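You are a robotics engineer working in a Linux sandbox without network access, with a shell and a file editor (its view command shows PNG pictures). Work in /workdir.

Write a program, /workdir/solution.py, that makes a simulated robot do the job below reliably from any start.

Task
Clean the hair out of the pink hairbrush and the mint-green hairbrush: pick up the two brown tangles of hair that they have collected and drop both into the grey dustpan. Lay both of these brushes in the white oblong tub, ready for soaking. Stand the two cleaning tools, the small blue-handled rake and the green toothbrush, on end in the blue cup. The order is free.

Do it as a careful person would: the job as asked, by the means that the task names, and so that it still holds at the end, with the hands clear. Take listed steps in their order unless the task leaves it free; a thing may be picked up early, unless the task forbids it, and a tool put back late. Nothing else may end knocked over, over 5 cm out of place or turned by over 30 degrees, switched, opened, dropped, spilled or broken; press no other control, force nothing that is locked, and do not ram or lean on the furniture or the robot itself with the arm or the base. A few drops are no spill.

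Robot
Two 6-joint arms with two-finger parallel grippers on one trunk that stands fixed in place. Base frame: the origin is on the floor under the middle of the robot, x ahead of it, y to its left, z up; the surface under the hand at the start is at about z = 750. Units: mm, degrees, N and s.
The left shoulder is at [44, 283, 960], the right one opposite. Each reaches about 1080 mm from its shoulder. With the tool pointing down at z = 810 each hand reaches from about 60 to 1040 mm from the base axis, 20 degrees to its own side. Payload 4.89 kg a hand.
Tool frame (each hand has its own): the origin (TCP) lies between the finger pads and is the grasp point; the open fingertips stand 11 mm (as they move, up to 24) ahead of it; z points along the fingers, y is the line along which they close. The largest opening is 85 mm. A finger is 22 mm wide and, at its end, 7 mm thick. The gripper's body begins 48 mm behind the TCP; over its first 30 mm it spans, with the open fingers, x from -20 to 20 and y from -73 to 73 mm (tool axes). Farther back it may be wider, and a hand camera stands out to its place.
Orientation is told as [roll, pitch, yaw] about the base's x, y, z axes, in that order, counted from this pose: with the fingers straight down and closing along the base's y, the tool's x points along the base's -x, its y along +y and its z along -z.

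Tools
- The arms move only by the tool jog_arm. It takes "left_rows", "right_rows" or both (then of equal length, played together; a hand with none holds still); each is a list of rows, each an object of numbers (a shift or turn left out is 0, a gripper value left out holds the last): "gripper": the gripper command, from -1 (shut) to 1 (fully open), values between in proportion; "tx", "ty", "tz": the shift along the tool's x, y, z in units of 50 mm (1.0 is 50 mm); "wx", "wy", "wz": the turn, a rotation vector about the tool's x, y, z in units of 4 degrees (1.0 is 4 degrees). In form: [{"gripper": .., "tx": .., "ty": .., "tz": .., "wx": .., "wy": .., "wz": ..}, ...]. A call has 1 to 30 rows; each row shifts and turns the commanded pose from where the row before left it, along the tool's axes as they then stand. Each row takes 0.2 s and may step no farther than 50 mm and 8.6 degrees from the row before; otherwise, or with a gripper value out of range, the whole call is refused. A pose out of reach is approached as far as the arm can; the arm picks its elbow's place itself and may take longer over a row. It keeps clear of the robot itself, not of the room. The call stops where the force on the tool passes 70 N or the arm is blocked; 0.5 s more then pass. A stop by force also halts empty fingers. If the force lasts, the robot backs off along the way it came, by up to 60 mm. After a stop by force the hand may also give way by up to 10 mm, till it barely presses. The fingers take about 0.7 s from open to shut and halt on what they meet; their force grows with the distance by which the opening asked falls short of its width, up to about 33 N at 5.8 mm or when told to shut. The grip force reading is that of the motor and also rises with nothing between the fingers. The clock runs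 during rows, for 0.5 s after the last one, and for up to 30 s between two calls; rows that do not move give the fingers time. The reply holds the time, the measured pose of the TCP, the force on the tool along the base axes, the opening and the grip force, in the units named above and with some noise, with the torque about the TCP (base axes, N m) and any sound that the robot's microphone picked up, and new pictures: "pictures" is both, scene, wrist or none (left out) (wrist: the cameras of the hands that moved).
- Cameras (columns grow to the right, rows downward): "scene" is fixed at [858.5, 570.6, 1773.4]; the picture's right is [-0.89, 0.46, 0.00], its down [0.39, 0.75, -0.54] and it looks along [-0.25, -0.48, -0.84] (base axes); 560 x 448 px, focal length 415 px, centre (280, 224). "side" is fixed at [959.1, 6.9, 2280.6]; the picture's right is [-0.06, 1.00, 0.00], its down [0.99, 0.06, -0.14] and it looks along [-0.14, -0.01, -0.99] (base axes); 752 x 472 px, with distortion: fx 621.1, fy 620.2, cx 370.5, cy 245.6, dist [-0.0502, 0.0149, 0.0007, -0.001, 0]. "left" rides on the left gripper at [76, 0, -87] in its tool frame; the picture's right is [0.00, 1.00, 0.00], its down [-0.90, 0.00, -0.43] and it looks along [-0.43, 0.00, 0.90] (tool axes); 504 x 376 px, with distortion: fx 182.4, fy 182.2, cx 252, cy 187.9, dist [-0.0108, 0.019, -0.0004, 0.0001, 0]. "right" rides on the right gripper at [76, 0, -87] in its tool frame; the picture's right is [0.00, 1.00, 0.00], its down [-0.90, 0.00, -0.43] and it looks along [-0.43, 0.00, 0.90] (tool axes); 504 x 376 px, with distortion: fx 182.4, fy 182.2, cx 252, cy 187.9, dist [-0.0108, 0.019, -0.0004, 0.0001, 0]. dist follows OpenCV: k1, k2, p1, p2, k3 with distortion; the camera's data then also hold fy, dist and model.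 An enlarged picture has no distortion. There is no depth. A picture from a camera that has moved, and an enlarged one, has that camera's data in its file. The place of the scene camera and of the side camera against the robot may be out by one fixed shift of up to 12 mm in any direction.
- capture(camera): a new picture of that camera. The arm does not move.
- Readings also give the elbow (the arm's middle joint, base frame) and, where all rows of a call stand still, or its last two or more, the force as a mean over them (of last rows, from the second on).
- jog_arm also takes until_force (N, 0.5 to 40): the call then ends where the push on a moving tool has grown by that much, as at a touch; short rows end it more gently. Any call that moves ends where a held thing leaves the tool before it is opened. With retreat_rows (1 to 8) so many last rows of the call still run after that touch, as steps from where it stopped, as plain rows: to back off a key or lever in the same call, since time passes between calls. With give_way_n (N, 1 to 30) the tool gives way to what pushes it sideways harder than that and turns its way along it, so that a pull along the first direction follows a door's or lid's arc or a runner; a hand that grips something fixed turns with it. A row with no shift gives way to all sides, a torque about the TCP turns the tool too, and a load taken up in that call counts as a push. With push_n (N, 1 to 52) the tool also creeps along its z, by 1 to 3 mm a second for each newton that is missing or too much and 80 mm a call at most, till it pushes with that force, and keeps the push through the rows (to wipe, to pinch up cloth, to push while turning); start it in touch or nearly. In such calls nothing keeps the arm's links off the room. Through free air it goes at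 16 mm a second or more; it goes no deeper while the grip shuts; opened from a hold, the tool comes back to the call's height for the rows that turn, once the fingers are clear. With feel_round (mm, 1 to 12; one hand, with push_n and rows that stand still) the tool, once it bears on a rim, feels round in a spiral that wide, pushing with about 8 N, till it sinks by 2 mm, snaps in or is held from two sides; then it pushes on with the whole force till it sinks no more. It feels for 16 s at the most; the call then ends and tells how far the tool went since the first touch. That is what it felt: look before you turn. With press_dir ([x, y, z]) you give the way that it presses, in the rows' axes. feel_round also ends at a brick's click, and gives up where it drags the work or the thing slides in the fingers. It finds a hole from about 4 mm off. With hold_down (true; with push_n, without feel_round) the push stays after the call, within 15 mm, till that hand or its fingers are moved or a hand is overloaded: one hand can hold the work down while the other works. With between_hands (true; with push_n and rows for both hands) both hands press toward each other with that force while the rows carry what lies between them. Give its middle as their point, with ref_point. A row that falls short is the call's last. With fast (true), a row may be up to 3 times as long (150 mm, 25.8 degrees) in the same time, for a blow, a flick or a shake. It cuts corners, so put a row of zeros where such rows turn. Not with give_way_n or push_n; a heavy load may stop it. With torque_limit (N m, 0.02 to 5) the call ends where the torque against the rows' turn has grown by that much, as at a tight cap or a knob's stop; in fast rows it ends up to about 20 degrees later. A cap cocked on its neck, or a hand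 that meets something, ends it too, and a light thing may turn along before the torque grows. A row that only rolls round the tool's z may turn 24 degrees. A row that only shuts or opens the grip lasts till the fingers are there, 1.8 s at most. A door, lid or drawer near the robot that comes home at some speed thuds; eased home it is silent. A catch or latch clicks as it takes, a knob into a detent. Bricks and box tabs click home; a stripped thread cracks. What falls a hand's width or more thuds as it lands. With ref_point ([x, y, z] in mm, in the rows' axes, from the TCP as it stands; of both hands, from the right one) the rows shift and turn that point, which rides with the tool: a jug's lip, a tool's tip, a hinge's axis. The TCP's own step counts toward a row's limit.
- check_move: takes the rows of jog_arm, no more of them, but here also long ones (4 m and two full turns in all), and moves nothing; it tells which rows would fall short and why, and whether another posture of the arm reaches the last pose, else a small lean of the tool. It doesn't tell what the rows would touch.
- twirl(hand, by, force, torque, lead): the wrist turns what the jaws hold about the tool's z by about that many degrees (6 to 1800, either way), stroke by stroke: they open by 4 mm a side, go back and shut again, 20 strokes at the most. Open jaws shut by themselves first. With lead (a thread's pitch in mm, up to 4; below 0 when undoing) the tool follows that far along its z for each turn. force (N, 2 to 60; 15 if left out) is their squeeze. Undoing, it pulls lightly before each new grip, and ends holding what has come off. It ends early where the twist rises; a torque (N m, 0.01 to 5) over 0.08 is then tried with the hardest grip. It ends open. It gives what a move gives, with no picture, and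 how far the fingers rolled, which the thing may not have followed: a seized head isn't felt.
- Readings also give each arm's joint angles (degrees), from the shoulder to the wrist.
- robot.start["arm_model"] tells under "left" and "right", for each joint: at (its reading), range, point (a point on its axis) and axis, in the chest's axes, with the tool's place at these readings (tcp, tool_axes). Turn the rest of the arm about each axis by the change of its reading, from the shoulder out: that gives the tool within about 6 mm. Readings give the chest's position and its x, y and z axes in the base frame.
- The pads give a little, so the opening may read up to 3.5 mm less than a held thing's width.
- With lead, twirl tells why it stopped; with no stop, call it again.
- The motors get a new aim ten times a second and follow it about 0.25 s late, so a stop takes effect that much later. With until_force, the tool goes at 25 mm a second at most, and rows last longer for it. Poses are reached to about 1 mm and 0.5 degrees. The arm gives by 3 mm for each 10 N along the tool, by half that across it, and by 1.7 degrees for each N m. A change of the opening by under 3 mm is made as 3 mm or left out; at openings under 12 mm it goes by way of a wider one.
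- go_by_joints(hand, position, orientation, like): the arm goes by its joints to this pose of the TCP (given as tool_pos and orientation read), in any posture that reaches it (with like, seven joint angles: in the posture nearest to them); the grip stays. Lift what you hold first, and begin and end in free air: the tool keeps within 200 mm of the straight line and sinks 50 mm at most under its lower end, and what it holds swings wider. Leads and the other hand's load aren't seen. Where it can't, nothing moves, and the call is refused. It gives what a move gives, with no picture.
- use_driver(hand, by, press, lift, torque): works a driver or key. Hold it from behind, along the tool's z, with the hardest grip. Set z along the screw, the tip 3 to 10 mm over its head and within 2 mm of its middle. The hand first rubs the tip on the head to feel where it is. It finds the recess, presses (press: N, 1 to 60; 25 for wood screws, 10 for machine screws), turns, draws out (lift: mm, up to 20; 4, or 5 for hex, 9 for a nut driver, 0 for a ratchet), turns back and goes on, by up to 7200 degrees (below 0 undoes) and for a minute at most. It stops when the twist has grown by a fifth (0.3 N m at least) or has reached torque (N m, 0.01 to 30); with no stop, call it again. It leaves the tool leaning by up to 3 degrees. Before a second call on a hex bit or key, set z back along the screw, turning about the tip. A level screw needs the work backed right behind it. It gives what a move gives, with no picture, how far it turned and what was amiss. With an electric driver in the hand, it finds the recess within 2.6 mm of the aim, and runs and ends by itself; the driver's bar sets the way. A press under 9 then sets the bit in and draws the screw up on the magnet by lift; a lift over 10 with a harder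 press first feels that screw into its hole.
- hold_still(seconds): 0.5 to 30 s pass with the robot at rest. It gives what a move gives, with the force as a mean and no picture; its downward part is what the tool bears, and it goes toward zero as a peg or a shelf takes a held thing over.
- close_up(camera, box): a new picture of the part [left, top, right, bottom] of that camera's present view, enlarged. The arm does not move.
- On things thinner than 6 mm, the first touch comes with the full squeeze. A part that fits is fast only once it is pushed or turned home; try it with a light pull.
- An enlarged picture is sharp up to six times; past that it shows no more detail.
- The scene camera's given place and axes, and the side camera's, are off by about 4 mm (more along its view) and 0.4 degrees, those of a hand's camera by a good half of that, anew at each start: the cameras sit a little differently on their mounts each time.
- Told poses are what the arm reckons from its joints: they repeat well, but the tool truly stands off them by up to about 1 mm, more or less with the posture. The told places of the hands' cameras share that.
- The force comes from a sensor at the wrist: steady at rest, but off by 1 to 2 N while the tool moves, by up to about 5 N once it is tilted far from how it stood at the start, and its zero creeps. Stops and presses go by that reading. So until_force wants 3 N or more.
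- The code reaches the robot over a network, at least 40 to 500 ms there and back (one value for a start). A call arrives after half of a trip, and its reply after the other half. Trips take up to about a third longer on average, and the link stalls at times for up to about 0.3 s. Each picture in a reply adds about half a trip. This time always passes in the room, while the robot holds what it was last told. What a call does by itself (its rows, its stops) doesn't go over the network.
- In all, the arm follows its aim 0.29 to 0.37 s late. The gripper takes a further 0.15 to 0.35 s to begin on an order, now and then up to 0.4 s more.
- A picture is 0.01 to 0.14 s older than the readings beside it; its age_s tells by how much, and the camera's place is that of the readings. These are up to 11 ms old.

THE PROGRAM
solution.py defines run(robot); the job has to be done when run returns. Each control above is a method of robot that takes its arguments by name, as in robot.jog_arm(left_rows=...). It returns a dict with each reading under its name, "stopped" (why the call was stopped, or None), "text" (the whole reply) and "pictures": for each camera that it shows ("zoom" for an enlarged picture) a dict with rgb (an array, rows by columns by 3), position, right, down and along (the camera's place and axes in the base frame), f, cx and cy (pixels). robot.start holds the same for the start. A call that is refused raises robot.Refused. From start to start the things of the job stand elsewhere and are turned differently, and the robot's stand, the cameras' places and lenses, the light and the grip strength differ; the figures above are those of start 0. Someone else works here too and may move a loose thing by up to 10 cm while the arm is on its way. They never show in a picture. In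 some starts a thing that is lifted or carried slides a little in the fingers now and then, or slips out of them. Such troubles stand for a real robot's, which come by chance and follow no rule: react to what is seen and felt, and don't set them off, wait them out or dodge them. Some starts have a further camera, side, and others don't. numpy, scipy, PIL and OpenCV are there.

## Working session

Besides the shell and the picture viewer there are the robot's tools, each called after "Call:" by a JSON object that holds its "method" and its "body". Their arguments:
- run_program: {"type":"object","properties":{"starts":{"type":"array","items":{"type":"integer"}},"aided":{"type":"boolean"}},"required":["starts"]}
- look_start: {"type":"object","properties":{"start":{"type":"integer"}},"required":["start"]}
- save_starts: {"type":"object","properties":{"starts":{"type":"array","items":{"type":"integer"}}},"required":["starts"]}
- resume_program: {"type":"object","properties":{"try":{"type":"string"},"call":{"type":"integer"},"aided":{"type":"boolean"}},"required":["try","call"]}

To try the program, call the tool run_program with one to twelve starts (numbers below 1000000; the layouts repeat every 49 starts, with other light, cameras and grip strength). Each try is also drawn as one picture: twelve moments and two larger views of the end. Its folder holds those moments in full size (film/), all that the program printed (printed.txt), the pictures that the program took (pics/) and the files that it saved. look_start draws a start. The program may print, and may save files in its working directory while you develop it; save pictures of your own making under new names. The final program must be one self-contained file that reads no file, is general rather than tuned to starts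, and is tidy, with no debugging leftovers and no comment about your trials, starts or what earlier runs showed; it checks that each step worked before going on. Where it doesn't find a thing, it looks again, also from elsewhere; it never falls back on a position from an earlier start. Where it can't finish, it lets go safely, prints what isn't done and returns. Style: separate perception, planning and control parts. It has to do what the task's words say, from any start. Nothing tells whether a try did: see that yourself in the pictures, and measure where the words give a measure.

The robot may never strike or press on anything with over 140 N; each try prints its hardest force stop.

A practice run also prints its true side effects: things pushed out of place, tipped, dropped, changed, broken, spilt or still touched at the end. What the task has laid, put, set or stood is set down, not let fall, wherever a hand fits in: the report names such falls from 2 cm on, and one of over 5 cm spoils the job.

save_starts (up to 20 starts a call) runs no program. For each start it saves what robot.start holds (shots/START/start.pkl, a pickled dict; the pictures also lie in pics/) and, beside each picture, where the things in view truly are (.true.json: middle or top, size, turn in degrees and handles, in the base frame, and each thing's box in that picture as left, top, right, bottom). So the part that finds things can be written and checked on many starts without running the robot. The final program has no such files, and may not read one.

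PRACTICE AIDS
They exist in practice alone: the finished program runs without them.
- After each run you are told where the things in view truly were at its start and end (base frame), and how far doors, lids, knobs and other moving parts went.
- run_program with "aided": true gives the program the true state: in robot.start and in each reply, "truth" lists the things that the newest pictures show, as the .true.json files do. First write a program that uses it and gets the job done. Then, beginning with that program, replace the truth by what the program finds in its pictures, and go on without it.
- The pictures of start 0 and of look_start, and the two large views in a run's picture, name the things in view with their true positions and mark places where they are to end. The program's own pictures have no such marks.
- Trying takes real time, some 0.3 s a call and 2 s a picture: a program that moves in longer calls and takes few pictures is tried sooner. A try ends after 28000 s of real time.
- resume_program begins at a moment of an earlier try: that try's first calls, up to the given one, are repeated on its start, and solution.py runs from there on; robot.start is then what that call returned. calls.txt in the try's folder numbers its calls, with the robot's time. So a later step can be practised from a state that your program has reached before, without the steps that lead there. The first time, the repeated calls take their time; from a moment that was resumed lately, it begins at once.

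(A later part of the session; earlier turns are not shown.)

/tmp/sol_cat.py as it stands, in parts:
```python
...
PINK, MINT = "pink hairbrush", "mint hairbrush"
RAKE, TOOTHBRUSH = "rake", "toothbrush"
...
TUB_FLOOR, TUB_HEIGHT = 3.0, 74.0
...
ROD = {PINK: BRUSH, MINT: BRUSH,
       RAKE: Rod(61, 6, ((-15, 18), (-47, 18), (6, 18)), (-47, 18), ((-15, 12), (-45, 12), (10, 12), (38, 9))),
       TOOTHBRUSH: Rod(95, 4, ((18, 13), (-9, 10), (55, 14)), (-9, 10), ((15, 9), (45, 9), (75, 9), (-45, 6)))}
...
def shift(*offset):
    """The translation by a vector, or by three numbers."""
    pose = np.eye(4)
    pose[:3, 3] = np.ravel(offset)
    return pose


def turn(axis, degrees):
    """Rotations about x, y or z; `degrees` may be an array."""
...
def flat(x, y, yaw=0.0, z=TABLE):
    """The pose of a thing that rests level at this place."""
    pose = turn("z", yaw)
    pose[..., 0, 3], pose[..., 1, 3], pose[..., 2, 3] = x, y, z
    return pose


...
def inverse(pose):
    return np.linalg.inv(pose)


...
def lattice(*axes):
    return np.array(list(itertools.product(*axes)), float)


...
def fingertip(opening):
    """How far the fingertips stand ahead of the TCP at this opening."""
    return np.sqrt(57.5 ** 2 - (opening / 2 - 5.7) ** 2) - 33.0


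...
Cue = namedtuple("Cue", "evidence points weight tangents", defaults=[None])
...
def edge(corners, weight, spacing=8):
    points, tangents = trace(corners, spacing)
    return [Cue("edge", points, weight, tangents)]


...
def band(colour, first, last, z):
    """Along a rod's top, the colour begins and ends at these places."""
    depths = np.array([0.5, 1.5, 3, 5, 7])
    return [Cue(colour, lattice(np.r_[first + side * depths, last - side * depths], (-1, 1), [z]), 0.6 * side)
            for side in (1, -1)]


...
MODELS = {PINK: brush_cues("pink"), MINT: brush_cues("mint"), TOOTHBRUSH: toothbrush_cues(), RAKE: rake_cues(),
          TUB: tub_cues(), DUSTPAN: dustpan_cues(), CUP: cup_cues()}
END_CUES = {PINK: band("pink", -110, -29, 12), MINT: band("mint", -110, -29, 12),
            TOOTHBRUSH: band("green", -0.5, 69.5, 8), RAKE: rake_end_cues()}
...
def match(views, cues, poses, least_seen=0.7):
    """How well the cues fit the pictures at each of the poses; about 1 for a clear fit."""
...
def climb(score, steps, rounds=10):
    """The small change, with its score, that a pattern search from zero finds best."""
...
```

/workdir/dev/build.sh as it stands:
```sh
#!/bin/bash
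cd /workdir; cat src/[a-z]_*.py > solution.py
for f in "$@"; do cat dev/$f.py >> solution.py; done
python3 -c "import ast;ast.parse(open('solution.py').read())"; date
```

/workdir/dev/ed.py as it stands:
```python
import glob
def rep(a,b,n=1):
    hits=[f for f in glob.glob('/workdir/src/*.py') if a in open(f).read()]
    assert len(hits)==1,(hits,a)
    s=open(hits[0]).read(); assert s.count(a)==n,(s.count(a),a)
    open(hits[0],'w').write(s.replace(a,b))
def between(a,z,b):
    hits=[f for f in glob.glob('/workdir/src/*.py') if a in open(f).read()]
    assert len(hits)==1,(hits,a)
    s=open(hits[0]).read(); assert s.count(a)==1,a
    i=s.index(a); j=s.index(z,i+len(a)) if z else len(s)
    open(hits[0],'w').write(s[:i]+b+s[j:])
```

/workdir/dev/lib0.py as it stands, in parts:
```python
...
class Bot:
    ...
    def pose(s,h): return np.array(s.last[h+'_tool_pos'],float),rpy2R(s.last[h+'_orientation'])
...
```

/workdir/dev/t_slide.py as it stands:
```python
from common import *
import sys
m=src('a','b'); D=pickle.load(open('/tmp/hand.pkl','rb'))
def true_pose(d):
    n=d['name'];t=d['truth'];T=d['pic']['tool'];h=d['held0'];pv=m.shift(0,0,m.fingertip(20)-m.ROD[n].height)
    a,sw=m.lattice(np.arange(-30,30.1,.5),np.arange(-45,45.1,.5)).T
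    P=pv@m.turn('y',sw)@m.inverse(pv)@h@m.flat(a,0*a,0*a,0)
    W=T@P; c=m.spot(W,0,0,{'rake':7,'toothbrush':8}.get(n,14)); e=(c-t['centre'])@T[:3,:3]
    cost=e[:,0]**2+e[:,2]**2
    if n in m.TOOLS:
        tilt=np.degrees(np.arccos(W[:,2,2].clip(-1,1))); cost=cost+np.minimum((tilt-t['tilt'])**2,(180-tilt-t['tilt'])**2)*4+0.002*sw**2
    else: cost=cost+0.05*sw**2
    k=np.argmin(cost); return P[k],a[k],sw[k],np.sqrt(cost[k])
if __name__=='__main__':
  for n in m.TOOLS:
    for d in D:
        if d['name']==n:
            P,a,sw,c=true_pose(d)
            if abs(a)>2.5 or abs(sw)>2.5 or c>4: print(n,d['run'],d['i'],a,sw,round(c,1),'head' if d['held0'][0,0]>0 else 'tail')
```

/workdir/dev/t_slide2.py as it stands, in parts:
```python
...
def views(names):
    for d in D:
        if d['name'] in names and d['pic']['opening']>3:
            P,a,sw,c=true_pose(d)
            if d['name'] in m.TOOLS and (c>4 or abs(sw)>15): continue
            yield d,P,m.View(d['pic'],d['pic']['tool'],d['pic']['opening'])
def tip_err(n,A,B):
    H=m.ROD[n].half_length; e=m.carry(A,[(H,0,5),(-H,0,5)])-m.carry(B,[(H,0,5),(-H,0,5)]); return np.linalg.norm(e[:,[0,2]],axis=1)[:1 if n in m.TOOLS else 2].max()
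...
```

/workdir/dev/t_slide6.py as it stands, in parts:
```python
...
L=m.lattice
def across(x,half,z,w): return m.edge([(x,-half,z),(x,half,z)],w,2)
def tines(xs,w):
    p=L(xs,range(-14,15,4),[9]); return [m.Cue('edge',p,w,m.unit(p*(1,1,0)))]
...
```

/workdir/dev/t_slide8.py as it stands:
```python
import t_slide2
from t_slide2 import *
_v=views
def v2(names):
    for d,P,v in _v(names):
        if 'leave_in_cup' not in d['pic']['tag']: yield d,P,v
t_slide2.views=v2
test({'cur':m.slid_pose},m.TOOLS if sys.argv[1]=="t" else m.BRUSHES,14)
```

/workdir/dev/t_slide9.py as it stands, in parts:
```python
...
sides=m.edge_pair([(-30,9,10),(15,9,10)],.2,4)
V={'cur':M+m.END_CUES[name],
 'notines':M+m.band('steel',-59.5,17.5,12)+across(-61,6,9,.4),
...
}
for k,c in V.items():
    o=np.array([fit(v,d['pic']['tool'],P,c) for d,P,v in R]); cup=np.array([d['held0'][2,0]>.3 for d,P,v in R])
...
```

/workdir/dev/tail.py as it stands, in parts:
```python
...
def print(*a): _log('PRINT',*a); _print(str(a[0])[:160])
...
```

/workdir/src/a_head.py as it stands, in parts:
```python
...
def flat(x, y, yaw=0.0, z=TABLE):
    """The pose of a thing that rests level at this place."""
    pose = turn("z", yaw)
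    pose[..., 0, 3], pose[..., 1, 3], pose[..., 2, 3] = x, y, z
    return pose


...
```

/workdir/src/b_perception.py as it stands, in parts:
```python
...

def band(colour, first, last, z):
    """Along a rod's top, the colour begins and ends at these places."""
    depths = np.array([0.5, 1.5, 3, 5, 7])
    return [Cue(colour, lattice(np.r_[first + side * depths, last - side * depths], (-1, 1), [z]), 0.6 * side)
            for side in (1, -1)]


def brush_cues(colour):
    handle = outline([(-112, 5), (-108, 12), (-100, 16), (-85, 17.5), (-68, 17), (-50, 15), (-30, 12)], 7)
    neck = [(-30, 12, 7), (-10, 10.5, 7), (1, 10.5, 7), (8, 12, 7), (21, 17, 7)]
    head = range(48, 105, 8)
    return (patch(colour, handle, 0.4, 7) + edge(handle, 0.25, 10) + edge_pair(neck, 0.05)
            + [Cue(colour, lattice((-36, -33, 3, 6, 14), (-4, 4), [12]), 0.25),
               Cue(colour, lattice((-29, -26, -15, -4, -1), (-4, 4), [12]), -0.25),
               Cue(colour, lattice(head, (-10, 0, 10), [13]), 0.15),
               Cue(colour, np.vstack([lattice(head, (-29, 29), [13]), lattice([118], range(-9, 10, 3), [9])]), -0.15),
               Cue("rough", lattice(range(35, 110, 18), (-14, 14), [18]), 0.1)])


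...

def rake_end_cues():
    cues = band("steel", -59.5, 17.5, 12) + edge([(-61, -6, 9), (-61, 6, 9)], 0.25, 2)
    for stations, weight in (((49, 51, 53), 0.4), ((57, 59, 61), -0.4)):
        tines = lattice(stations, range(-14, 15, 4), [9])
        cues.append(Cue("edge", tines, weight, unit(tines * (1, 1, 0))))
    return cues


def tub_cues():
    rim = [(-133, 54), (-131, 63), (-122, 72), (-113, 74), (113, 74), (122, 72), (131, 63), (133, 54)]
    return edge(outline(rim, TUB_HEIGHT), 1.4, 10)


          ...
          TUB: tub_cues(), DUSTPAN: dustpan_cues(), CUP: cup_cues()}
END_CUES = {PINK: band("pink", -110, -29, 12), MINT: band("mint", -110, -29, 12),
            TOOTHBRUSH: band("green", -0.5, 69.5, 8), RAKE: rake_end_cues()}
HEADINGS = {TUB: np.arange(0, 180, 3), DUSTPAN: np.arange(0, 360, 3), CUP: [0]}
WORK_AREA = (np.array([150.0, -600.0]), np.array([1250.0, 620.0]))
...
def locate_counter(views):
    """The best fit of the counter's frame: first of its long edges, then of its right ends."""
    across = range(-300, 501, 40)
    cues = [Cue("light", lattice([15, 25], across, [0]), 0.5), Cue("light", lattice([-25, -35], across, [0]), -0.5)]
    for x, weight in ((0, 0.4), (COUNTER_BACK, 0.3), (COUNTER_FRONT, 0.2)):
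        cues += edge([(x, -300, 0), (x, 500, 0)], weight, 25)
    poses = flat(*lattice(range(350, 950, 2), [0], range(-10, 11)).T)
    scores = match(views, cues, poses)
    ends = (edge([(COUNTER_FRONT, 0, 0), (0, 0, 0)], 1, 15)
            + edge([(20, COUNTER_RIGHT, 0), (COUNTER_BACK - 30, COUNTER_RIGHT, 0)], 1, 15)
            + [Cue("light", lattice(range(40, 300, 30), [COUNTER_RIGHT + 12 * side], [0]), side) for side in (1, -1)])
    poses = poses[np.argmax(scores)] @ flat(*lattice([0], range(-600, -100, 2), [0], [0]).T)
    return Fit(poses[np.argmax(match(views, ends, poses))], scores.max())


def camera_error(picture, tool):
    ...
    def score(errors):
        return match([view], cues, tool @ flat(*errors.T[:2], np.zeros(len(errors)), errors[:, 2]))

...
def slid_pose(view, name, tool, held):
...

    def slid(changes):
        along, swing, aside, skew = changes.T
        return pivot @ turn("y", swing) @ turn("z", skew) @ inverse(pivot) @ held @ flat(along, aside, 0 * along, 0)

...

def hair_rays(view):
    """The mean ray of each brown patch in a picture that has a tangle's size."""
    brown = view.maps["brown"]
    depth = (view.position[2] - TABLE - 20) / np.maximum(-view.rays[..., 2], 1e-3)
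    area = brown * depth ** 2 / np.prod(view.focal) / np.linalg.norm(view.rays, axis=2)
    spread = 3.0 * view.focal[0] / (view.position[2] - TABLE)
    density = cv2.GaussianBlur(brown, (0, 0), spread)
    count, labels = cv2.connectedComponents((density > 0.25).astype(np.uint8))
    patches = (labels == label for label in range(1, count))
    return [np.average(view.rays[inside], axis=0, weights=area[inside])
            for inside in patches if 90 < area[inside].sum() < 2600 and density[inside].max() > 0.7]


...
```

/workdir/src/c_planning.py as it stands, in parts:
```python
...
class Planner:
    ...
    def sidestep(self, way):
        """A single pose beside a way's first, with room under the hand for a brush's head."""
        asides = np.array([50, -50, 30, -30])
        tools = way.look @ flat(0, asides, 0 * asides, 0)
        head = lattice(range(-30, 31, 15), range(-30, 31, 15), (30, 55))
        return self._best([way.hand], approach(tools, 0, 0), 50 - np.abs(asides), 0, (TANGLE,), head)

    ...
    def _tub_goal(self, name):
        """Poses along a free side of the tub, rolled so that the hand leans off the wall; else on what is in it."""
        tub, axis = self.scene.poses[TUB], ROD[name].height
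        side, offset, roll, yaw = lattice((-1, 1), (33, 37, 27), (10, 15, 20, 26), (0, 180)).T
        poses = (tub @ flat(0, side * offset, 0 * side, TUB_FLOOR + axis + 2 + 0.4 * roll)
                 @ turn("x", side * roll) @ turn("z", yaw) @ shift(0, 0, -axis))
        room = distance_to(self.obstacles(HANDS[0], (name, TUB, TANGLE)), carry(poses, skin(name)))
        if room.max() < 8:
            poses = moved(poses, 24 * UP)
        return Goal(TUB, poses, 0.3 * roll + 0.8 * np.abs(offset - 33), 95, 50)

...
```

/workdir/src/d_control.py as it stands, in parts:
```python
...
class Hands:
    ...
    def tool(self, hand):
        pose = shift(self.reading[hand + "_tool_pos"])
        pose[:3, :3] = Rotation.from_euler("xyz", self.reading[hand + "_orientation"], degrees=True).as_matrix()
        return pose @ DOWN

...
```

```bash
cd /workdir/dev && python3 - <<'E'
s=open('t_slide9.py').read()
i=s.index("V={'cur'");j=s.index("for k,c in V")
s=s[:i]+'''def rough(x,w): return [m.Cue('rough',L(x-s*np.array([.5,1.5,3,5]),range(-14,15,4),[9]),w*s) for s in(1,-1)]
V={}
for e in (16.3,17,17.5):
  for x in (53.5,54.5):
    for w in (.4,.7): V[e,x,w]=M+m.band('steel',-59.5,e,12)+across(-61,6,9,.25)+rough(x,w)
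V['t']=M+m.band('steel',-59.5,16.5,12)+across(-61,6,9,.25)+tines((47,49,51),.4)+tines((55,57,59),-.4)
'''+s[j:]
open('t_slide9.py','w').write(s)
E
python3 t_slide9.py
```

```text
(16.3, 53.5, 0.4) mean [-0.4  0.7  0. ] sd [0.9 1.1 0.7] tip med 2.1 p90 3.8 max 8.6
(16.3, 53.5, 0.7) mean [-0.4  0.8  0. ] sd [0.9 1.1 0.7] tip med 2.1 p90 3.8 max 9.1
(16.3, 54.5, 0.4) mean [-0.2 -0.1  0. ] sd [0.9 1.1 0.7] tip med 1.6 p90 3.4 max 7.0
(16.3, 54.5, 0.7) mean [-0.2 -0.1  0. ] sd [0.9 1.  0.7] tip med 1.5 p90 3.2 max 7.3
(17, 53.5, 0.4) mean [-0.5  0.2  0. ] sd [0.9 1.3 0.7] tip med 1.9 p90 3.8 max 8.0
(17, 53.5, 0.7) mean [-0.5  0.6  0. ] sd [0.9 1.3 0.7] tip med 2.1 p90 4.4 max 9.5
(17, 54.5, 0.4) mean [-0.4 -0.3  0. ] sd [0.9 1.1 0.7] tip med 1.4 p90 3.9 max 6.5
(17, 54.5, 0.7) mean [-0.4 -0.1  0. ] sd [0.9 1.1 0.7] tip med 1.5 p90 3.5 max 6.8
(17.5, 53.5, 0.4) mean [-0.5 -0.2  0. ] sd [1.  1.6 0.7] tip med 1.9 p90 5.0 max 10.4
(17.5, 53.5, 0.7) mean [-0.6  0.5  0. ] sd [0.9 1.5 0.7] tip med 2.0 p90 4.8 max 8.9
(17.5, 54.5, 0.4) mean [-0.4 -0.8  0. ] sd [1.  1.2 0.7] tip med 1.7 p90 4.5 max 8.2
(17.5, 54.5, 0.7) mean [-0.5 -0.4  0. ] sd [0.9 1.2 0.7] tip med 1.6 p90 4.4 max 7.4
t mean [-0.1 -1.  -0. ] sd [1.1 2.1 0.7] tip med 2.6 p90 7.0 max 15.3
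```

```bash
cd /workdir/dev && python3 - <<'E'
from ed import *
between('def band(colour','def brush_cues','''def border(evidence, x, z, side, across=(-1, 1)):
    """Along a rod's top, the evidence is found on this side (1 or -1) of x, and not on the other."""
    depths = np.array([0.5, 1.5, 3, 5, 7])
    return [Cue(evidence, lattice(x + sign * side * depths, across, [z]), 0.3 * sign) for sign in (1, -1)]


''')
between('def rake_end_cues','def tub_cues','')
between('END_CUES = ','HEADINGS','''END_CUES = {PINK: border("pink", -110, 12, 1) + border("pink", -29, 12, -1),
            MINT: border("mint", -110, 12, 1) + border("mint", -29, 12, -1),
            TOOTHBRUSH: border("green", -0.5, 8, 1) + border("green", 69.5, 8, -1),
            RAKE: (border("steel", -59.5, 12, 1) + edge([(-61, -6, 9), (-61, 6, 9)], 0.25, 2)
                   + border("steel", 16.5, 12, -1) + 2 * border("rough", 54.5, 9, -1, range(-14, 15, 4)))}
''')
E
grep -n "border" ../src/*.py | head -20
cat > t_slide10.py <<'E'
from t_slide2 import *
L=m.lattice
def fit(name,view,tool,held,cues,doubt=(.005,.001,.01,.01)):
    pivot=m.shift(0,0,m.fingertip(20)-m.ROD[name].height)
    def slid(c):
        along,swing,aside,skew=c.T
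        return pivot@m.turn('y',swing)@m.turn('z',skew)@m.inverse(pivot)@held@m.flat(along,aside,0*along,0)
    def score(c): return m.match([view],cues,tool@slid(c),least_seen=1.0)-np.abs(c)@doubt
    coarse=L(range(-16,17,2),range(-30,31,3),[0],[0]); st=coarse[np.argmax(score(coarse))]
    ch,best=m.climb(lambda c:score(st+c),(0.7,1,0.3,.3)); return st+ch
name=[n for n in m.RODS if n.startswith(sys.argv[1])][0];c=sys.argv[1];B=m.border
R=[(d,P,v) for d,P,v in views([name]) if 'leave' not in d['pic']['tag'] and tip_err(name,P,d['held0'])<(5 if name in m.BRUSHES else 50)]
M=m.MODELS[name];V={'cur':M+m.END_CUES[name]}
if name in m.BRUSHES:
  for a,b in((-111,-28),(-110,-27),(-111,-27),(-112,-27)):
    V[a,b]=M+B(c,a,10,1)+B(c,b,11,-1)
    V[a,b,'only']=M[:3]+B(c,a,10,1)+2*B(c,b,11,-1)
for k,cu in V.items():
    o=np.array([fit(name,v,d['pic']['tool'],P,cu) for d,P,v in R]);hd=np.array([d['held0'][0,0]>0 for d,P,v in R])
    e=np.hypot(o[:,0],1.88*o[:,1])
    for s in (hd,~hd):
        if s.sum()>3: print(c,k,s.sum(),'mean',o[s].mean(0).round(1),'sd',o[s].std(0).round(1),'tip med %.1f p90 %.1f max %.1f'%(np.median(e[s]),np.percentile(e[s],90),e[s].max()))
E
export OMP_NUM_THREADS=1; (python3 t_slide10.py pink > /tmp/a.txt 2>&1; python3 t_slide10.py rake >> /tmp/a.txt 2>&1 ) & python3 t_slide10.py mint; python3 t_slide10.py tooth; wait; cat /tmp/a.txt
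```

```text
../src/b_perception.py:145:def border(evidence, x, z, side, across=(-1, 1)):
../src/b_perception.py:199:END_CUES = {PINK: border("pink", -110, 12, 1) + border("pink", -29, 12, -1),
../src/b_perception.py:200:            MINT: border("mint", -110, 12, 1) + border("mint", -29, 12, -1),
../src/b_perception.py:201:            TOOTHBRUSH: border("green", -0.5, 8, 1) + border("green", 69.5, 8, -1),
../src/b_perception.py:202:            RAKE: (border("steel", -59.5, 12, 1) + edge([(-61, -6, 9), (-61, 6, 9)], 0.25, 2)
../src/b_perception.py:203:                   + border("steel", 16.5, 12, -1) + 2 * border("rough", 54.5, 9, -1, range(-14, 15, 4)))}
../src/b_perception.py:239:def sweep(views, name, low, high, rests, count=4, step=4.0, border=55):
../src/b_perception.py:246:            grid = mosaic(views, evidence, low - border * step, high + border * step, TABLE + key[1], step)
../src/b_perception.py:250:    size = np.array(layer("seen", 0).shape) - 2 * border
../src/b_perception.py:260:            cells = np.round(points[:, :2] / step).astype(int) + border
mint cur 9 mean [-3.5  2.8 -0.1  0. ] sd [1.6 1.8 1.  0.9] tip med 6.4 p90 11.5 max 11.8
mint cur 61 mean [-0.4  1.   0.6 -0.2] sd [1.2 4.  1.4 0.9] tip med 4.0 p90 9.7 max 27.7
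mint (-111, -28) 9 mean [-5.4  2.3 -0.3 -0.1] sd [2.8 2.4 0.9 0.3] tip med 6.4 p90 14.8 max 15.7
mint (-111, -28) 61 mean [-0.2  0.5  0.5 -0.2] sd [1.1 3.9 1.4 1. ] tip med 3.1 p90 7.8 max 28.3
mint (-111, -28, 'only') 9 mean [-8.5  3.5 -0.3 -0.2] sd [3.3 1.8 1.1 0.4] tip med 9.6 p90 16.1 max 18.3
mint (-111, -28, 'only') 61 mean [-0.8 -0.5  0.2  0.1] sd [1.2 4.2 1.1 1.1] tip med 4.0 p90 7.5 max 32.4
mint (-110, -27) 9 mean [-5.8  2.7 -0.2  0.2] sd [3.3 2.3 0.8 0.4] tip med 8.3 p90 14.8 max 16.8
mint (-110, -27) 61 mean [-1.   0.6  0.5 -0.2] sd [1.3 4.2 1.5 1. ] tip med 4.5 p90 9.6 max 31.6
mint (-110, -27, 'only') 9 mean [-8.8  3.5 -0.2  0. ] sd [1.5 1.7 1.  0.5] tip med 10.3 p90 14.4 max 15.8
mint (-110, -27, 'only') 61 mean [-1.7 -0.4  0.2  0. ] sd [1.2 3.6 1.  1.3] tip med 3.8 p90 6.4 max 31.6
mint (-111, -27) 9 mean [-7.2  3.3 -0.4 -0. ] sd [2.8 2.4 0.4 0.2] tip med 8.8 p90 16.0 max 17.3
mint (-111, -27) 61 mean [-0.4  0.2  0.5 -0.2] sd [1.2 4.1 1.5 0.9] tip med 3.1 p90 6.5 max 33.8
mint (-111, -27, 'only') 9 mean [-9.5  4.  -0.1 -0. ] sd [3.  1.6 1.2 0.7] tip med 10.7 p90 16.8 max 18.4
mint (-111, -27, 'only') 61 mean [-1.4 -1.3  0.2  0. ] sd [1.3 3.5 1.  1.2] tip med 3.9 p90 6.2 max 33.8
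mint (-112, -27) 9 mean [-6.7  3.5 -0.2  0. ] sd [3.  2.1 0.4 0.5] tip med 9.6 p90 15.1 max 15.3
mint (-112, -27) 61 mean [ 0.1 -0.3  0.4 -0.1] sd [1.3 4.2 1.5 0.9] tip med 2.7 p90 7.5 max 35.2
mint (-112, -27, 'only') 9 mean [-9.   4.1 -0.2  0. ] sd [1.4 1.5 1.  0.6] tip med 11.2 p90 15.1 max 16.2
mint (-112, -27, 'only') 61 mean [-1.1 -2.3  0.2  0. ] sd [1.4 3.5 1.  1.1] tip med 4.4 p90 8.3 max 36.2
tooth cur 117 mean [-0.2  0.6 -0.2 -0.3] sd [1.4 2.5 0.7 0.6] tip med 2.0 p90 8.7 max 21.1
tooth cur 4 mean [ 1.5 -1.4  0.8 -0. ] sd [0.9 3.3 0.1 0.6] tip med 4.7 p90 10.2 max 12.1
pink cur 12 mean [-6.5 11.5 -0.5  0. ] sd [ 1.5 12.3  0.8  0.2] tip med 19.9 p90 50.9 max 52.0
pink cur 90 mean [-0.3  2.3  0.1  0.2] sd [0.8 1.9 1.3 1.1] tip med 5.2 p90 8.8 max 12.9
pink (-111, -28) 12 mean [-8.3 11.1 -0.1 -0. ] sd [ 2.9 12.3  0.8  0.4] tip med 20.9 p90 50.8 max 53.6
pink (-111, -28) 90 mean [-0.2  1.5  0.1  0.2] sd [0.9 1.7 1.3 1.1] tip med 3.1 p90 6.7 max 11.3
pink (-111, -28, 'only') 12 mean [-9.8 11.4 -0.  -0.4] sd [ 1.5 12.5  0.5  0.5] tip med 21.5 p90 52.0 max 53.7
pink (-111, -28, 'only') 90 mean [-0.6  0.8  0.1  0.2] sd [1.  1.8 1.  1.1] tip med 2.7 p90 5.7 max 11.3
pink (-110, -27) 12 mean [-9.3 11.   0.  -0.1] sd [ 1.8 12.3  0.8  0.4] tip med 20.3 p90 50.7 max 53.2
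pink (-110, -27) 90 mean [-1.   1.4  0.1  0.1] sd [0.9 1.7 1.2 1.1] tip med 3.2 p90 6.7 max 10.9
pink (-110, -27, 'only') 12 mean [-10.7  11.4  -0.1  -0.4] sd [ 1.6 12.5  0.3  0.6] tip med 22.4 p90 51.9 max 53.4
pink (-110, -27, 'only') 90 mean [-1.5  0.5  0.1  0.2] sd [1.  1.8 1.  1.1] tip med 3.3 p90 5.5 max 10.9
pink (-111, -27) 12 mean [-9.  11.1 -0.2 -0. ] sd [ 3.3 12.3  0.6  0.3] tip med 21.3 p90 50.8 max 54.3
pink (-111, -27) 90 mean [-0.4  0.8  0.2  0.1] sd [0.9 1.7 1.2 1.1] tip med 2.3 p90 5.7 max 9.3
pink (-111, -27, 'only') 12 mean [-10.9  11.7  -0.2  -0.2] sd [ 1.7 12.5  0.4  0.4] tip med 22.9 p90 51.9 max 54.3
pink (-111, -27, 'only') 90 mean [-1.2 -0.5  0.1  0.2] sd [1.1 1.6 1.  1.1] tip med 2.7 p90 5.7 max 8.2
pink (-112, -27) 12 mean [-9.  11.4 -0.2 -0.1] sd [ 2.2 12.5  0.5  0.2] tip med 21.9 p90 51.5 max 51.8
pink (-112, -27) 90 mean [0.1 0.1 0.2 0.1] sd [1.1 1.8 1.2 1. ] tip med 1.8 p90 6.4 max 9.1
pink (-112, -27, 'only') 12 mean [-10.6  10.   -0.1  -0.3] sd [ 3.6 16.2  0.2  0.4] tip med 32.9 p90 54.5 max 58.8
pink (-112, -27, 'only') 90 mean [-0.8 -1.6  0.2 -0. ] sd [1.2 1.5 1.1 1. ] tip med 3.8 p90 6.5 max 10.1
rake cur 119 mean [ 0.3 -1.  -0.  -0.1] sd [1.4 2.  0.8 0.9] tip med 2.0 p90 8.3 max 14.3
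rake cur 6 mean [ -1.8 -10.5  -0.1  -0.7] sd [1.7 8.7 0.5 0.5] tip med 27.9 p90 34.2 max 38.3
```

```bash
cd /workdir/dev && python3 - <<'E'
from ed import *
rep('def border(evidence','def boundary(evidence')
between('END_CUES = ','HEADINGS','''END_CUES = {PINK: boundary("pink", -111.5, 10, 1) + boundary("pink", -27.5, 11, -1) + boundary("pink", 3, 11, 1),
            MINT: boundary("mint", -111.5, 10, 1) + boundary("mint", -27.5, 11, -1) + boundary("mint", 3, 11, 1),
            TOOTHBRUSH: boundary("green", -0.5, 8, 1) + boundary("green", 69.5, 8, -1),
            RAKE: (boundary("steel", -59.5, 12, 1) + edge([(-61, -6, 9), (-61, 6, 9)], 0.25, 2)
                   + boundary("steel", 16.5, 12, -1) + 2 * boundary("rough", 54.5, 9, -1, range(-14, 15, 4)))}
''')
between('''    def slid(changes):''','''def hair_rays''','''    def slid(along, swing, aside, skew):
        return pivot @ turn("y", swing) @ turn("z", skew) @ inverse(pivot) @ held @ flat(along, aside, z=0)

    def score(along, swing, aside, skew):
        doubt = 0.02 * abs(along) + 0.005 * abs(swing) + 0.01 * (abs(aside) + abs(skew))
        poses = tool @ slid(along, swing, aside, skew)
        return match([view], MODELS[name] + END_CUES[name], poses, least_seen=1.0) - doubt

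    sideways, _ = climb(lambda changes: score(0, 0, *changes.T), (0.4, 0.4))
    _, unmoved = climb(lambda changes: score(*changes.T, *sideways), (0.12, 0.16))
    coarse = lattice(range(-40, 41), range(-60, 61, 2))
    start = coarse[np.argmax(score(*coarse.T, *sideways))]
    change, best = climb(lambda changes: score(*(start + changes).T, *sideways), (0.4, 0.7))
    return slid(*(start + change), *sideways) if best > max(unmoved + 0.06, 0.9) else None


''')
rep('''    pose = turn("z", yaw)
    pose[..., 0, 3]''','''    pose = turn("z", np.broadcast_arrays(yaw, x, y, z)[0])
    pose[..., 0, 3]''')
rep('flat(*errors.T[:2], np.zeros(len(errors)), errors[:, 2])','flat(*errors.T[:2], z=errors[:, 2])')
rep('flat(0, asides, 0 * asides, 0)','flat(0, asides, z=0)')
rep('flat(0, side * offset, 0 * side, TUB_FLOOR','flat(0, side * offset, z=TUB_FLOOR')
rep('flat(*lattice([0], range(-600, -100, 2), [0], [0]).T)','flat(0, np.arange(-600, -100, 2), z=0)')
E
export OMP_NUM_THREADS=1; python3 t_slide8.py t > /tmp/a.txt 2>&1 & python3 t_slide8.py b; wait; cat /tmp/a.txt
```

```text
cur mint hairbrush 013_start7 18 21.5 before 8.7
cur mint hairbrush 013_start7 19 16.1 before 14.1
cur pink hairbrush 016_start10 44 14.5 before 14.9
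cur pink hairbrush 019_start14 47 49.1 before 21.2
cur mint hairbrush 020_start52 53 34.4 before 16.4
cur mint hairbrush 020_start56 54 19.9 before 9.9
('mint hairbrush', 'pert', 'cur') 104 med 5.9 p90 22.4 p98 30.3 max 35.0
('mint hairbrush', 'real', 'cur') 104 med 3.3 p90 7.8 p98 19.7 max 34.4
('pink hairbrush', 'pert', 'cur') 119 med 3.7 p90 19.0 p98 27.4 max 47.8
('pink hairbrush', 'real', 'cur') 119 med 2.3 p90 6.6 p98 12.1 max 49.1
cur rake 016_start4 33 14.8 before 1.0
cur toothbrush 019_start23 70 16.9 before 10.2
('rake', 'pert', 'cur') 125 med 2.2 p90 6.7 p98 16.7 max 25.5
('rake', 'real', 'cur') 125 med 1.1 p90 5.6 p98 8.5 max 14.8
('toothbrush', 'pert', 'cur') 121 med 3.0 p90 8.8 p98 17.0 max 18.3
('toothbrush', 'real', 'cur') 121 med 1.5 p90 5.6 p98 8.9 max 16.9
```

```bash
cd /workdir && dev/build.sh tail && cd dev && python3 t_plan.py hr 3 7 && python3 lint.py
```

```text
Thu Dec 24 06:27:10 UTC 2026
3 pink 1070 -189 None DRAG r t35 c119 | mint 1054  152 None DRAG l t25 c64 | mint l t20 c74>t28 c22 | pink DRAG r t35 c99  | rake relay l t0 c3 l t28 c29>t48 c10 y140 z823 | toot l t28 c20>t48 c5 y140 z860 2s
7 pink  850 -355 r t0 c3 hold l t30 c22 | mint  929   15 r t20 c29 hold l t40 c56 | mint l t10 c23>t22 c16 | pink relay r t0 c4 l t10 c27>t22 c17 | rake r t28 c32>t48 c10 y180 z823 | toot r t28 c26>t48 c5 y180 z860 3s
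unused []
unknown set()
unused in update {'goal'}
long [356, 382, 939, 1005] lines 1800
```

Call:
{"method": "run_program", "body": {"starts": [69,70,71,73,75,76,77,79,81,82,83,56], "aided": true}}

```text
start 69: the program ran to its end; ended at 529 s after 245 calls; force stops 0; side effects: none; picture: runs/021_start69/film.png
truly, at the start (base frame, mm): round hair tangle middle [828.0, -121.0, 781.0]; dustpan middle [413.0, -176.0, 782.0], turned -92.0 degrees; long hair tangle middle [589.0, -115.0, 794.0]; pink hairbrush middle [839.0, -213.0, 764.0], turned 96.0 degrees; soaking tub top [639.0, 321.0, 753.0], turned 105.0 degrees; mint hairbrush middle [586.0, -146.0, 764.0], turned 94.0 degrees; brush-cleaning rake middle [430.0, 279.0, 757.0], turned 176.0 degrees; plastic cup middle [707.0, -398.0, 800.0], turned 140.0 degrees; old toothbrush middle [308.0, 313.0, 758.0], turned 75.0 degrees; soaking tub middle [639.0, 321.0, 787.0], turned 105.0 degrees; lilac hairbrush middle [606.0, 560.0, 764.0], turned 3.0 degrees
truly, at the end (base frame, mm): round hair tangle middle [373.0, -228.0, 762.0]; dustpan middle [413.0, -176.0, 782.0], turned -92.0 degrees; long hair tangle middle [462.0, -210.0, 759.0]; pink hairbrush middle [608.0, 311.0, 768.0], turned -74.0 degrees; soaking tub top [639.0, 321.0, 753.0], turned 105.0 degrees; mint hairbrush middle [673.0, 330.0, 768.0], turned -74.0 degrees; brush-cleaning rake middle [719.0, -403.0, 812.0], turned 145.0 degrees; plastic cup middle [707.0, -398.0, 800.0], turned 140.0 degrees; old toothbrush middle [724.0, -389.0, 841.0], turned 1.0 degrees; sponge middle [550.0, 650.0, 766.0]
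truly, parts that move: top right table drawer slides from 0 (shut) to 344 (open) mm: 0 at the start, 0 to 0 on the way, 0 at the end; spray bottle trigger turns from 0 (shut) to 20 (open) degrees: -0 at the start, -0 to -0 on the way, -0 at the end; middle right table drawer slides from 0 (shut) to 344 (open) mm: 0 at the start, 0 to 0 on the way, 0 at the end; centre table drawer slides from 0 (shut) to 344 (open) mm: 0 at the start, 0 to 0 on the way, 0 at the end
mint hairbrush: it is not in the fingers
toothbrush: the plan keeps changing
The job is done.

start 70: the program ran to its end; ended at 406 s after 186 calls; force stops 0; side effects: none; picture: runs/021_start70/film.png
truly, at the start (base frame, mm): round hair tangle middle [683.0, -275.0, 781.0]; dustpan middle [418.0, -238.0, 782.0], turned 98.0 degrees; long hair tangle middle [665.0, 145.0, 794.0]; pink hairbrush middle [677.0, -367.0, 764.0], turned 85.0 degrees; soaking tub top [742.0, 264.0, 753.0], turned -1.0 degrees; mint hairbrush middle [696.0, 138.0, 764.0], turned 178.0 degrees; brush-cleaning rake middle [526.0, 264.0, 757.0], turned 139.0 degrees; plastic cup middle [906.0, -218.0, 800.0], turned -7.0 degrees; old toothbrush middle [335.0, 267.0, 758.0], turned 0.0 degrees; soaking tub middle [742.0, 264.0, 787.0], turned -1.0 degrees
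truly, at the end (base frame, mm): round hair tangle middle [381.0, -207.0, 761.0]; dustpan middle [418.0, -238.0, 782.0], turned 98.0 degrees; long hair tangle middle [442.0, -184.0, 759.0]; pink hairbrush middle [741.0, 307.0, 768.0], turned 0.0 degrees; soaking tub top [742.0, 264.0, 753.0], turned -1.0 degrees; mint hairbrush middle [740.0, 231.0, 768.0], turned -5.0 degrees; brush-cleaning rake middle [916.0, -217.0, 811.0], turned -170.0 degrees; plastic cup middle [906.0, -218.0, 800.0], turned -7.0 degrees; old toothbrush middle [915.0, -221.0, 844.0], turned 2.0 degrees
truly, parts that move: centre table drawer slides from 0 (shut) to 344 (open) mm: 0 at the start, 0 to 0 on the way, 0 at the end; top right table drawer slides from 0 (shut) to 344 (open) mm: 0 at the start, 0 to 0 on the way, 0 at the end
The job is done.

start 71: the program ran to its end; ended at 360 s after 176 calls; force stops 0; side effects: none; picture: runs/021_start71/film.png
truly, at the start (base frame, mm): round hair tangle middle [649.0, -319.0, 781.0]; dustpan middle [445.0, -210.0, 782.0], turned 90.0 degrees; long hair tangle middle [911.0, -48.0, 794.0]; pink hairbrush middle [637.0, -227.0, 764.0], turned -83.0 degrees; soaking tub top [655.0, 364.0, 753.0], turned -97.0 degrees; mint hairbrush middle [923.0, -17.0, 764.0], turned -101.0 degrees; brush-cleaning rake middle [426.0, 200.0, 757.0], turned 13.0 degrees; plastic cup middle [893.0, -338.0, 800.0], turned 107.0 degrees; old toothbrush middle [349.0, 320.0, 758.0], turned 41.0 degrees; soaking tub middle [655.0, 364.0, 787.0], turned -97.0 degrees
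truly, at the end (base frame, mm): round hair tangle middle [406.0, -162.0, 759.0]; dustpan middle [445.0, -210.0, 782.0], turned 90.0 degrees; long hair tangle middle [476.0, -159.0, 759.0]; pink hairbrush middle [621.0, 366.0, 768.0], turned 83.0 degrees; soaking tub top [655.0, 364.0, 753.0], turned -97.0 degrees; mint hairbrush middle [696.0, 359.0, 768.0], turned -97.0 degrees; brush-cleaning rake middle [903.0, -338.0, 811.0], turned -176.0 degrees; plastic cup middle [893.0, -338.0, 800.0], turned 107.0 degrees; old toothbrush middle [901.0, -338.0, 844.0], turned 0.0 degrees
truly, parts that move: top right table drawer slides from 0 (shut) to 344 (open) mm: 0 at the start, 0 to 0 on the way, 0 at the end
The job is done.

start 73: the program ran to its end; ended at 374 s after 171 calls; force stops 0; side effects: none; picture: runs/021_start73/film.png
truly, at the start (base frame, mm): round hair tangle middle [735.0, -165.0, 781.0]; dustpan middle [477.0, -161.0, 782.0], turned 91.0 degrees; long hair tangle middle [969.0, 22.0, 794.0]; pink hairbrush middle [693.0, -82.0, 764.0], turned -64.0 degrees; soaking tub top [680.0, 405.0, 753.0], turned 167.0 degrees; mint hairbrush middle [940.0, 32.0, 764.0], turned -7.0 degrees; brush-cleaning rake middle [520.0, 229.0, 757.0], turned 4.0 degrees; plastic cup middle [834.0, -283.0, 800.0], turned -77.0 degrees; old toothbrush middle [419.0, 104.0, 758.0], turned -37.0 degrees; soaking tub middle [680.0, 405.0, 787.0], turned 167.0 degrees
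truly, at the end (base frame, mm): round hair tangle middle [433.0, -116.0, 759.0]; dustpan middle [477.0, -161.0, 782.0], turned 91.0 degrees; long hair tangle middle [489.0, -96.0, 763.0]; pink hairbrush middle [672.0, 370.0, 768.0], turned -12.0 degrees; soaking tub top [680.0, 405.0, 753.0], turned 167.0 degrees; mint hairbrush middle [688.0, 441.0, 768.0], turned -13.0 degrees; brush-cleaning rake middle [844.0, -283.0, 811.0], turned -180.0 degrees; plastic cup middle [834.0, -283.0, 800.0], turned -77.0 degrees; old toothbrush middle [842.0, -281.0, 844.0], turned 5.0 degrees
truly, parts that move: centre table drawer slides from 0 (shut) to 344 (open) mm: 0 at the start, 0 to 0 on the way, 0 at the end
hair tangle: it is not seen in the dustpan
The job is done.

start 75: the program ran to its end; ended at 480 s after 234 calls; force stops 0; side effects: none; picture: runs/021_start75/film.png
truly, at the start (base frame, mm): round hair tangle middle [977.0, -126.0, 781.0]; dustpan middle [608.0, 27.0, 782.0], turned 1.0 degrees; long hair tangle middle [929.0, 62.0, 794.0]; pink hairbrush middle [1059.0, -168.0, 764.0], turned 152.0 degrees; soaking tub top [880.0, 350.0, 753.0], turned 81.0 degrees; mint hairbrush middle [959.0, 74.0, 764.0], turned -147.0 degrees; brush-cleaning rake middle [680.0, 236.0, 757.0], turned 40.0 degrees; plastic cup middle [674.0, -203.0, 800.0], turned 77.0 degrees; old toothbrush middle [515.0, 470.0, 758.0], turned -144.0 degrees
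truly, at the end (base frame, mm): round hair tangle middle [650.0, -15.0, 762.0]; dustpan middle [608.0, 27.0, 782.0], turned 1.0 degrees; long hair tangle middle [633.0, 81.0, 759.0]; pink hairbrush middle [851.0, 355.0, 768.0], turned 78.0 degrees; soaking tub top [880.0, 350.0, 753.0], turned 81.0 degrees; mint hairbrush middle [918.0, 343.0, 768.0], turned -98.0 degrees; brush-cleaning rake middle [683.0, -210.0, 812.0], turned 137.0 degrees; plastic cup middle [674.0, -203.0, 800.0], turned 77.0 degrees; old toothbrush middle [682.0, -206.0, 844.0], turned -40.0 degrees
truly, parts that move: top right table drawer slides from 0 (shut) to 344 (open) mm: 0 at the start, 0 to 0 on the way, 0 at the end; middle right table drawer slides from 0 (shut) to 344 (open) mm: 0 at the start, 0 to 0 on the way, 0 at the end
hair tangle: it is no longer where it was
The job is done.

start 76: the program ran to its end; ended at 534 s after 249 calls; force stops 0; side effects: none; picture: runs/021_start76/film.png
truly, at the start (base frame, mm): round hair tangle middle [950.0, -90.0, 781.0]; dustpan middle [476.0, -39.0, 782.0], turned 88.0 degrees; long hair tangle middle [911.0, 128.0, 794.0]; pink hairbrush middle [930.0, -180.0, 764.0], turned 76.0 degrees; soaking tub top [907.0, 388.0, 753.0], turned 70.0 degrees; mint hairbrush middle [885.0, 111.0, 764.0], turned 44.0 degrees; brush-cleaning rake middle [509.0, 201.0, 757.0], turned -30.0 degrees; plastic cup middle [763.0, -118.0, 800.0], turned -61.0 degrees; old toothbrush middle [595.0, 327.0, 758.0], turned -176.0 degrees; soaking tub middle [907.0, 388.0, 787.0], turned 70.0 degrees
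truly, at the end (base frame, mm): round hair tangle middle [418.0, 13.0, 763.0]; dustpan middle [476.0, -39.0, 782.0], turned 88.0 degrees; long hair tangle middle [542.0, -3.0, 759.0]; pink hairbrush middle [883.0, 396.0, 768.0], turned 70.0 degrees; soaking tub top [907.0, 388.0, 753.0], turned 70.0 degrees; mint hairbrush middle [940.0, 376.0, 768.0], turned 70.0 degrees; brush-cleaning rake middle [713.0, -160.0, 812.0], turned 151.0 degrees; plastic cup middle [701.0, -155.0, 800.0], turned -60.0 degrees; old toothbrush middle [718.0, -144.0, 840.0], turned 6.0 degrees
truly, parts that move: top right table drawer slides from 0 (shut) to 344 (open) mm: 0 at the start, 0 to 0 on the way, 0 at the end; centre table drawer slides from 0 (shut) to 344 (open) mm: 0 at the start, 0 to 0 on the way, 0 at the end
hair tangle: it is no longer where it was
hair tangle: it is no longer where it was
The job is done.

start 77: the program ran to its end; ended at 437 s after 208 calls; force stops 0; side effects: none; picture: runs/021_start77/film.png
truly, at the start (base frame, mm): round hair tangle middle [829.0, -234.0, 781.0]; dustpan middle [430.0, -62.0, 782.0], turned -90.0 degrees; long hair tangle middle [887.0, 20.0, 794.0]; pink hairbrush middle [888.0, -305.0, 764.0], turned 129.0 degrees; soaking tub top [579.0, 349.0, 753.0], turned 16.0 degrees; mint hairbrush middle [899.0, -10.0, 764.0], turned 123.0 degrees; brush-cleaning rake middle [333.0, 287.0, 757.0], turned -52.0 degrees; plastic cup middle [571.0, -331.0, 800.0], turned -98.0 degrees; old toothbrush middle [330.0, 145.0, 758.0], turned 0.0 degrees; soaking tub middle [579.0, 349.0, 787.0], turned 16.0 degrees
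truly, at the end (base frame, mm): round hair tangle middle [479.0, -94.0, 760.0]; dustpan middle [430.0, -62.0, 782.0], turned -90.0 degrees; long hair tangle middle [392.0, -90.0, 759.0]; pink hairbrush middle [590.0, 316.0, 768.0], turned -163.0 degrees; soaking tub top [579.0, 349.0, 753.0], turned 16.0 degrees; mint hairbrush middle [568.0, 382.0, 768.0], turned 17.0 degrees; brush-cleaning rake middle [577.0, -341.0, 812.0], turned 127.0 degrees; plastic cup middle [571.0, -331.0, 800.0], turned -98.0 degrees; old toothbrush middle [591.0, -329.0, 841.0], turned -25.0 degrees
truly, parts that move: top right table drawer slides from 0 (shut) to 344 (open) mm: 0 at the start, 0 to 0 on the way, 0 at the end; middle right table drawer slides from 0 (shut) to 344 (open) mm: 0 at the start, 0 to 0 on the way, 0 at the end; centre table drawer slides from 0 (shut) to 344 (open) mm: 0 at the start, 0 to 0 on the way, 0 at the end
hair tangle: it stayed behind
The job is done.

start 79: the program ran to its end; ended at 405 s after 171 calls; force stops 0; side effects: none; picture: runs/021_start79/film.png
truly, at the start (base frame, mm): round hair tangle middle [817.0, -464.0, 781.0]; dustpan middle [341.0, -248.0, 782.0], turned 84.0 degrees; long hair tangle middle [860.0, -94.0, 794.0]; pink hairbrush middle [791.0, -375.0, 764.0], turned -75.0 degrees; soaking tub top [691.0, 199.0, 753.0], turned 117.0 degrees; mint hairbrush middle [843.0, -68.0, 764.0], turned -46.0 degrees; brush-cleaning rake middle [468.0, 328.0, 757.0], turned -109.0 degrees; plastic cup middle [603.0, -245.0, 800.0], turned -128.0 degrees; old toothbrush middle [387.0, 127.0, 758.0], turned -76.0 degrees; soaking tub middle [691.0, 199.0, 787.0], turned 117.0 degrees
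truly, at the end (base frame, mm): round hair tangle middle [303.0, -194.0, 759.0]; dustpan middle [341.0, -248.0, 782.0], turned 84.0 degrees; long hair tangle middle [395.0, -203.0, 759.0]; pink hairbrush middle [656.0, 182.0, 768.0], turned -66.0 degrees; soaking tub top [691.0, 199.0, 753.0], turned 117.0 degrees; mint hairbrush middle [724.0, 217.0, 768.0], turned -62.0 degrees; brush-cleaning rake middle [611.0, -251.0, 811.0], turned 138.0 degrees; plastic cup middle [603.0, -245.0, 800.0], turned -128.0 degrees; old toothbrush middle [610.0, -250.0, 844.0], turned -34.0 degrees; sponge middle [550.0, 650.0, 766.0]
truly, parts that move: top right table drawer slides from 0 (shut) to 344 (open) mm: 0 at the start, 0 to 0 on the way, 0 at the end; centre table drawer slides from 0 (shut) to 344 (open) mm: 0 at the start, 0 to 0 on the way, 0 at the end
The job is done.

start 81: the program ran to its end; ended at 353 s after 171 calls; force stops 0; side effects: none; picture: runs/021_start81/film.png
truly, at the start (base frame, mm): round hair tangle middle [972.0, -124.0, 781.0]; dustpan middle [533.0, -167.0, 782.0], turned 88.0 degrees; long hair tangle middle [863.0, -18.0, 794.0]; pink hairbrush middle [879.0, -118.0, 764.0], turned -5.0 degrees; soaking tub top [917.0, 167.0, 753.0], turned 166.0 degrees; mint hairbrush middle [894.0, -21.0, 764.0], turned -174.0 degrees; brush-cleaning rake middle [663.0, 327.0, 757.0], turned 44.0 degrees; plastic cup middle [883.0, -219.0, 800.0], turned 51.0 degrees; old toothbrush middle [472.0, 307.0, 758.0], turned 158.0 degrees
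truly, at the end (base frame, mm): round hair tangle middle [579.0, -125.0, 762.0]; dustpan middle [533.0, -167.0, 782.0], turned 88.0 degrees; long hair tangle middle [523.0, -127.0, 759.0]; pink hairbrush middle [909.0, 136.0, 768.0], turned -15.0 degrees; soaking tub top [917.0, 167.0, 753.0], turned 166.0 degrees; mint hairbrush middle [926.0, 203.0, 768.0], turned -12.0 degrees; brush-cleaning rake middle [893.0, -225.0, 812.0], turned 150.0 degrees; plastic cup middle [883.0, -219.0, 800.0], turned 51.0 degrees; old toothbrush middle [889.0, -225.0, 844.0], turned -31.0 degrees
truly, parts that move: top right table drawer slides from 0 (shut) to 344 (open) mm: 0 at the start, 0 to 0 on the way, 0 at the end; middle right table drawer slides from 0 (shut) to 344 (open) mm: 0 at the start, 0 to 0 on the way, 0 at the end; centre table drawer slides from 0 (shut) to 344 (open) mm: 0 at the start, 0 to 0 on the way, 0 at the end
The job is done.

start 82: the program ran to its end; ended at 442 s after 214 calls; force stops 0; side effects: none; picture: runs/021_start82/film.png
truly, at the start (base frame, mm): round hair tangle middle [1039.0, 81.0, 781.0]; dustpan middle [530.0, -12.0, 782.0], turned -90.0 degrees; long hair tangle middle [830.0, -3.0, 794.0]; pink hairbrush middle [1007.0, -6.0, 764.0], turned 69.0 degrees; soaking tub top [851.0, 380.0, 753.0], turned -34.0 degrees; mint hairbrush middle [801.0, 7.0, 764.0], turned -8.0 degrees; brush-cleaning rake middle [558.0, 411.0, 757.0], turned 132.0 degrees; plastic cup middle [742.0, -267.0, 800.0], turned -76.0 degrees; old toothbrush middle [419.0, 398.0, 758.0], turned 27.0 degrees
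truly, at the end (base frame, mm): round hair tangle middle [558.0, -64.0, 759.0]; dustpan middle [530.0, -12.0, 782.0], turned -90.0 degrees; long hair tangle middle [494.0, -66.0, 761.0]; pink hairbrush middle [831.0, 349.0, 768.0], turned -35.0 degrees; soaking tub top [851.0, 380.0, 753.0], turned -35.0 degrees; mint hairbrush middle [871.0, 409.0, 768.0], turned -35.0 degrees; brush-cleaning rake middle [753.0, -275.0, 812.0], turned 141.0 degrees; plastic cup middle [742.0, -267.0, 800.0], turned -76.0 degrees; old toothbrush middle [749.0, -273.0, 846.0], turned -35.0 degrees
truly, parts that move: top right table drawer slides from 0 (shut) to 344 (open) mm: 0 at the start, 0 to 0 on the way, 0 at the end; centre table drawer slides from 0 (shut) to 344 (open) mm: 0 at the start, 0 to 0 on the way, 0 at the end
hair tangle: it is not seen in the dustpan
The job is done.

start 83: the program ran to its end; ended at 453 s after 223 calls; force stops 0; side effects: none; picture: runs/021_start83/film.png
truly, at the start (base frame, mm): round hair tangle middle [901.0, -124.0, 781.0]; dustpan middle [548.0, -119.0, 782.0], turned -86.0 degrees; long hair tangle middle [946.0, 93.0, 794.0]; pink hairbrush middle [811.0, -104.0, 764.0], turned -13.0 degrees; soaking tub top [906.0, 421.0, 753.0], turned -71.0 degrees; mint hairbrush middle [977.0, 88.0, 764.0], turned -179.0 degrees; brush-cleaning rake middle [436.0, 325.0, 757.0], turned -168.0 degrees; plastic cup middle [995.0, -257.0, 800.0], turned -24.0 degrees; old toothbrush middle [616.0, 172.0, 758.0], turned 8.0 degrees
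truly, at the end (base frame, mm): round hair tangle middle [603.0, -152.0, 762.0]; dustpan middle [548.0, -119.0, 782.0], turned -86.0 degrees; long hair tangle middle [507.0, -179.0, 759.0]; pink hairbrush middle [877.0, 411.0, 768.0], turned -72.0 degrees; soaking tub top [906.0, 421.0, 753.0], turned -71.0 degrees; mint hairbrush middle [939.0, 433.0, 768.0], turned -73.0 degrees; brush-cleaning rake middle [1005.0, -255.0, 811.0], turned -171.0 degrees; plastic cup middle [995.0, -257.0, 800.0], turned -24.0 degrees; old toothbrush middle [1004.0, -261.0, 844.0], turned -1.0 degrees
truly, parts that move: top right table drawer slides from 0 (shut) to 344 (open) mm: 0 at the start, 0 to 0 on the way, 0 at the end; centre table drawer slides from 0 (shut) to 344 (open) mm: 0 at the start, 0 to 0 on the way, 0 at the end
The job is done.

start 56: the program ran to its end; ended at 369 s after 176 calls; force stops 0; side effects: none; picture: runs/021_start56/film.png
truly, at the start (base frame, mm): round hair tangle middle [850.0, -355.0, 781.0]; dustpan middle [558.0, -43.0, 782.0], turned 9.0 degrees; long hair tangle middle [927.0, 16.0, 794.0]; pink hairbrush middle [863.0, -263.0, 764.0], turned -99.0 degrees; soaking tub top [859.0, 463.0, 753.0], turned -40.0 degrees; mint hairbrush middle [908.0, 40.0, 764.0], turned -40.0 degrees; brush-cleaning rake middle [634.0, 371.0, 757.0], turned 69.0 degrees; plastic cup middle [1062.0, -299.0, 800.0], turned -62.0 degrees; old toothbrush middle [701.0, 223.0, 758.0], turned 161.0 degrees
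truly, at the end (base frame, mm): round hair tangle middle [617.0, -84.0, 759.0]; dustpan middle [558.0, -43.0, 782.0], turned 9.0 degrees; long hair tangle middle [606.0, 0.0, 759.0]; pink hairbrush middle [836.0, 442.0, 768.0], turned -40.0 degrees; soaking tub top [859.0, 463.0, 753.0], turned -40.0 degrees; mint hairbrush middle [883.0, 491.0, 768.0], turned -41.0 degrees; brush-cleaning rake middle [1074.0, -299.0, 812.0], turned -179.0 degrees; plastic cup middle [1062.0, -299.0, 800.0], turned -62.0 degrees; old toothbrush middle [1071.0, -300.0, 845.0], turned 2.0 degrees
truly, parts that move: top right table drawer slides from 0 (shut) to 344 (open) mm: 0 at the start, 0 to 0 on the way, 0 at the end; centre table drawer slides from 0 (shut) to 344 (open) mm: 0 at the start, 0 to 0 on the way, 0 at the end
The job is done.
```

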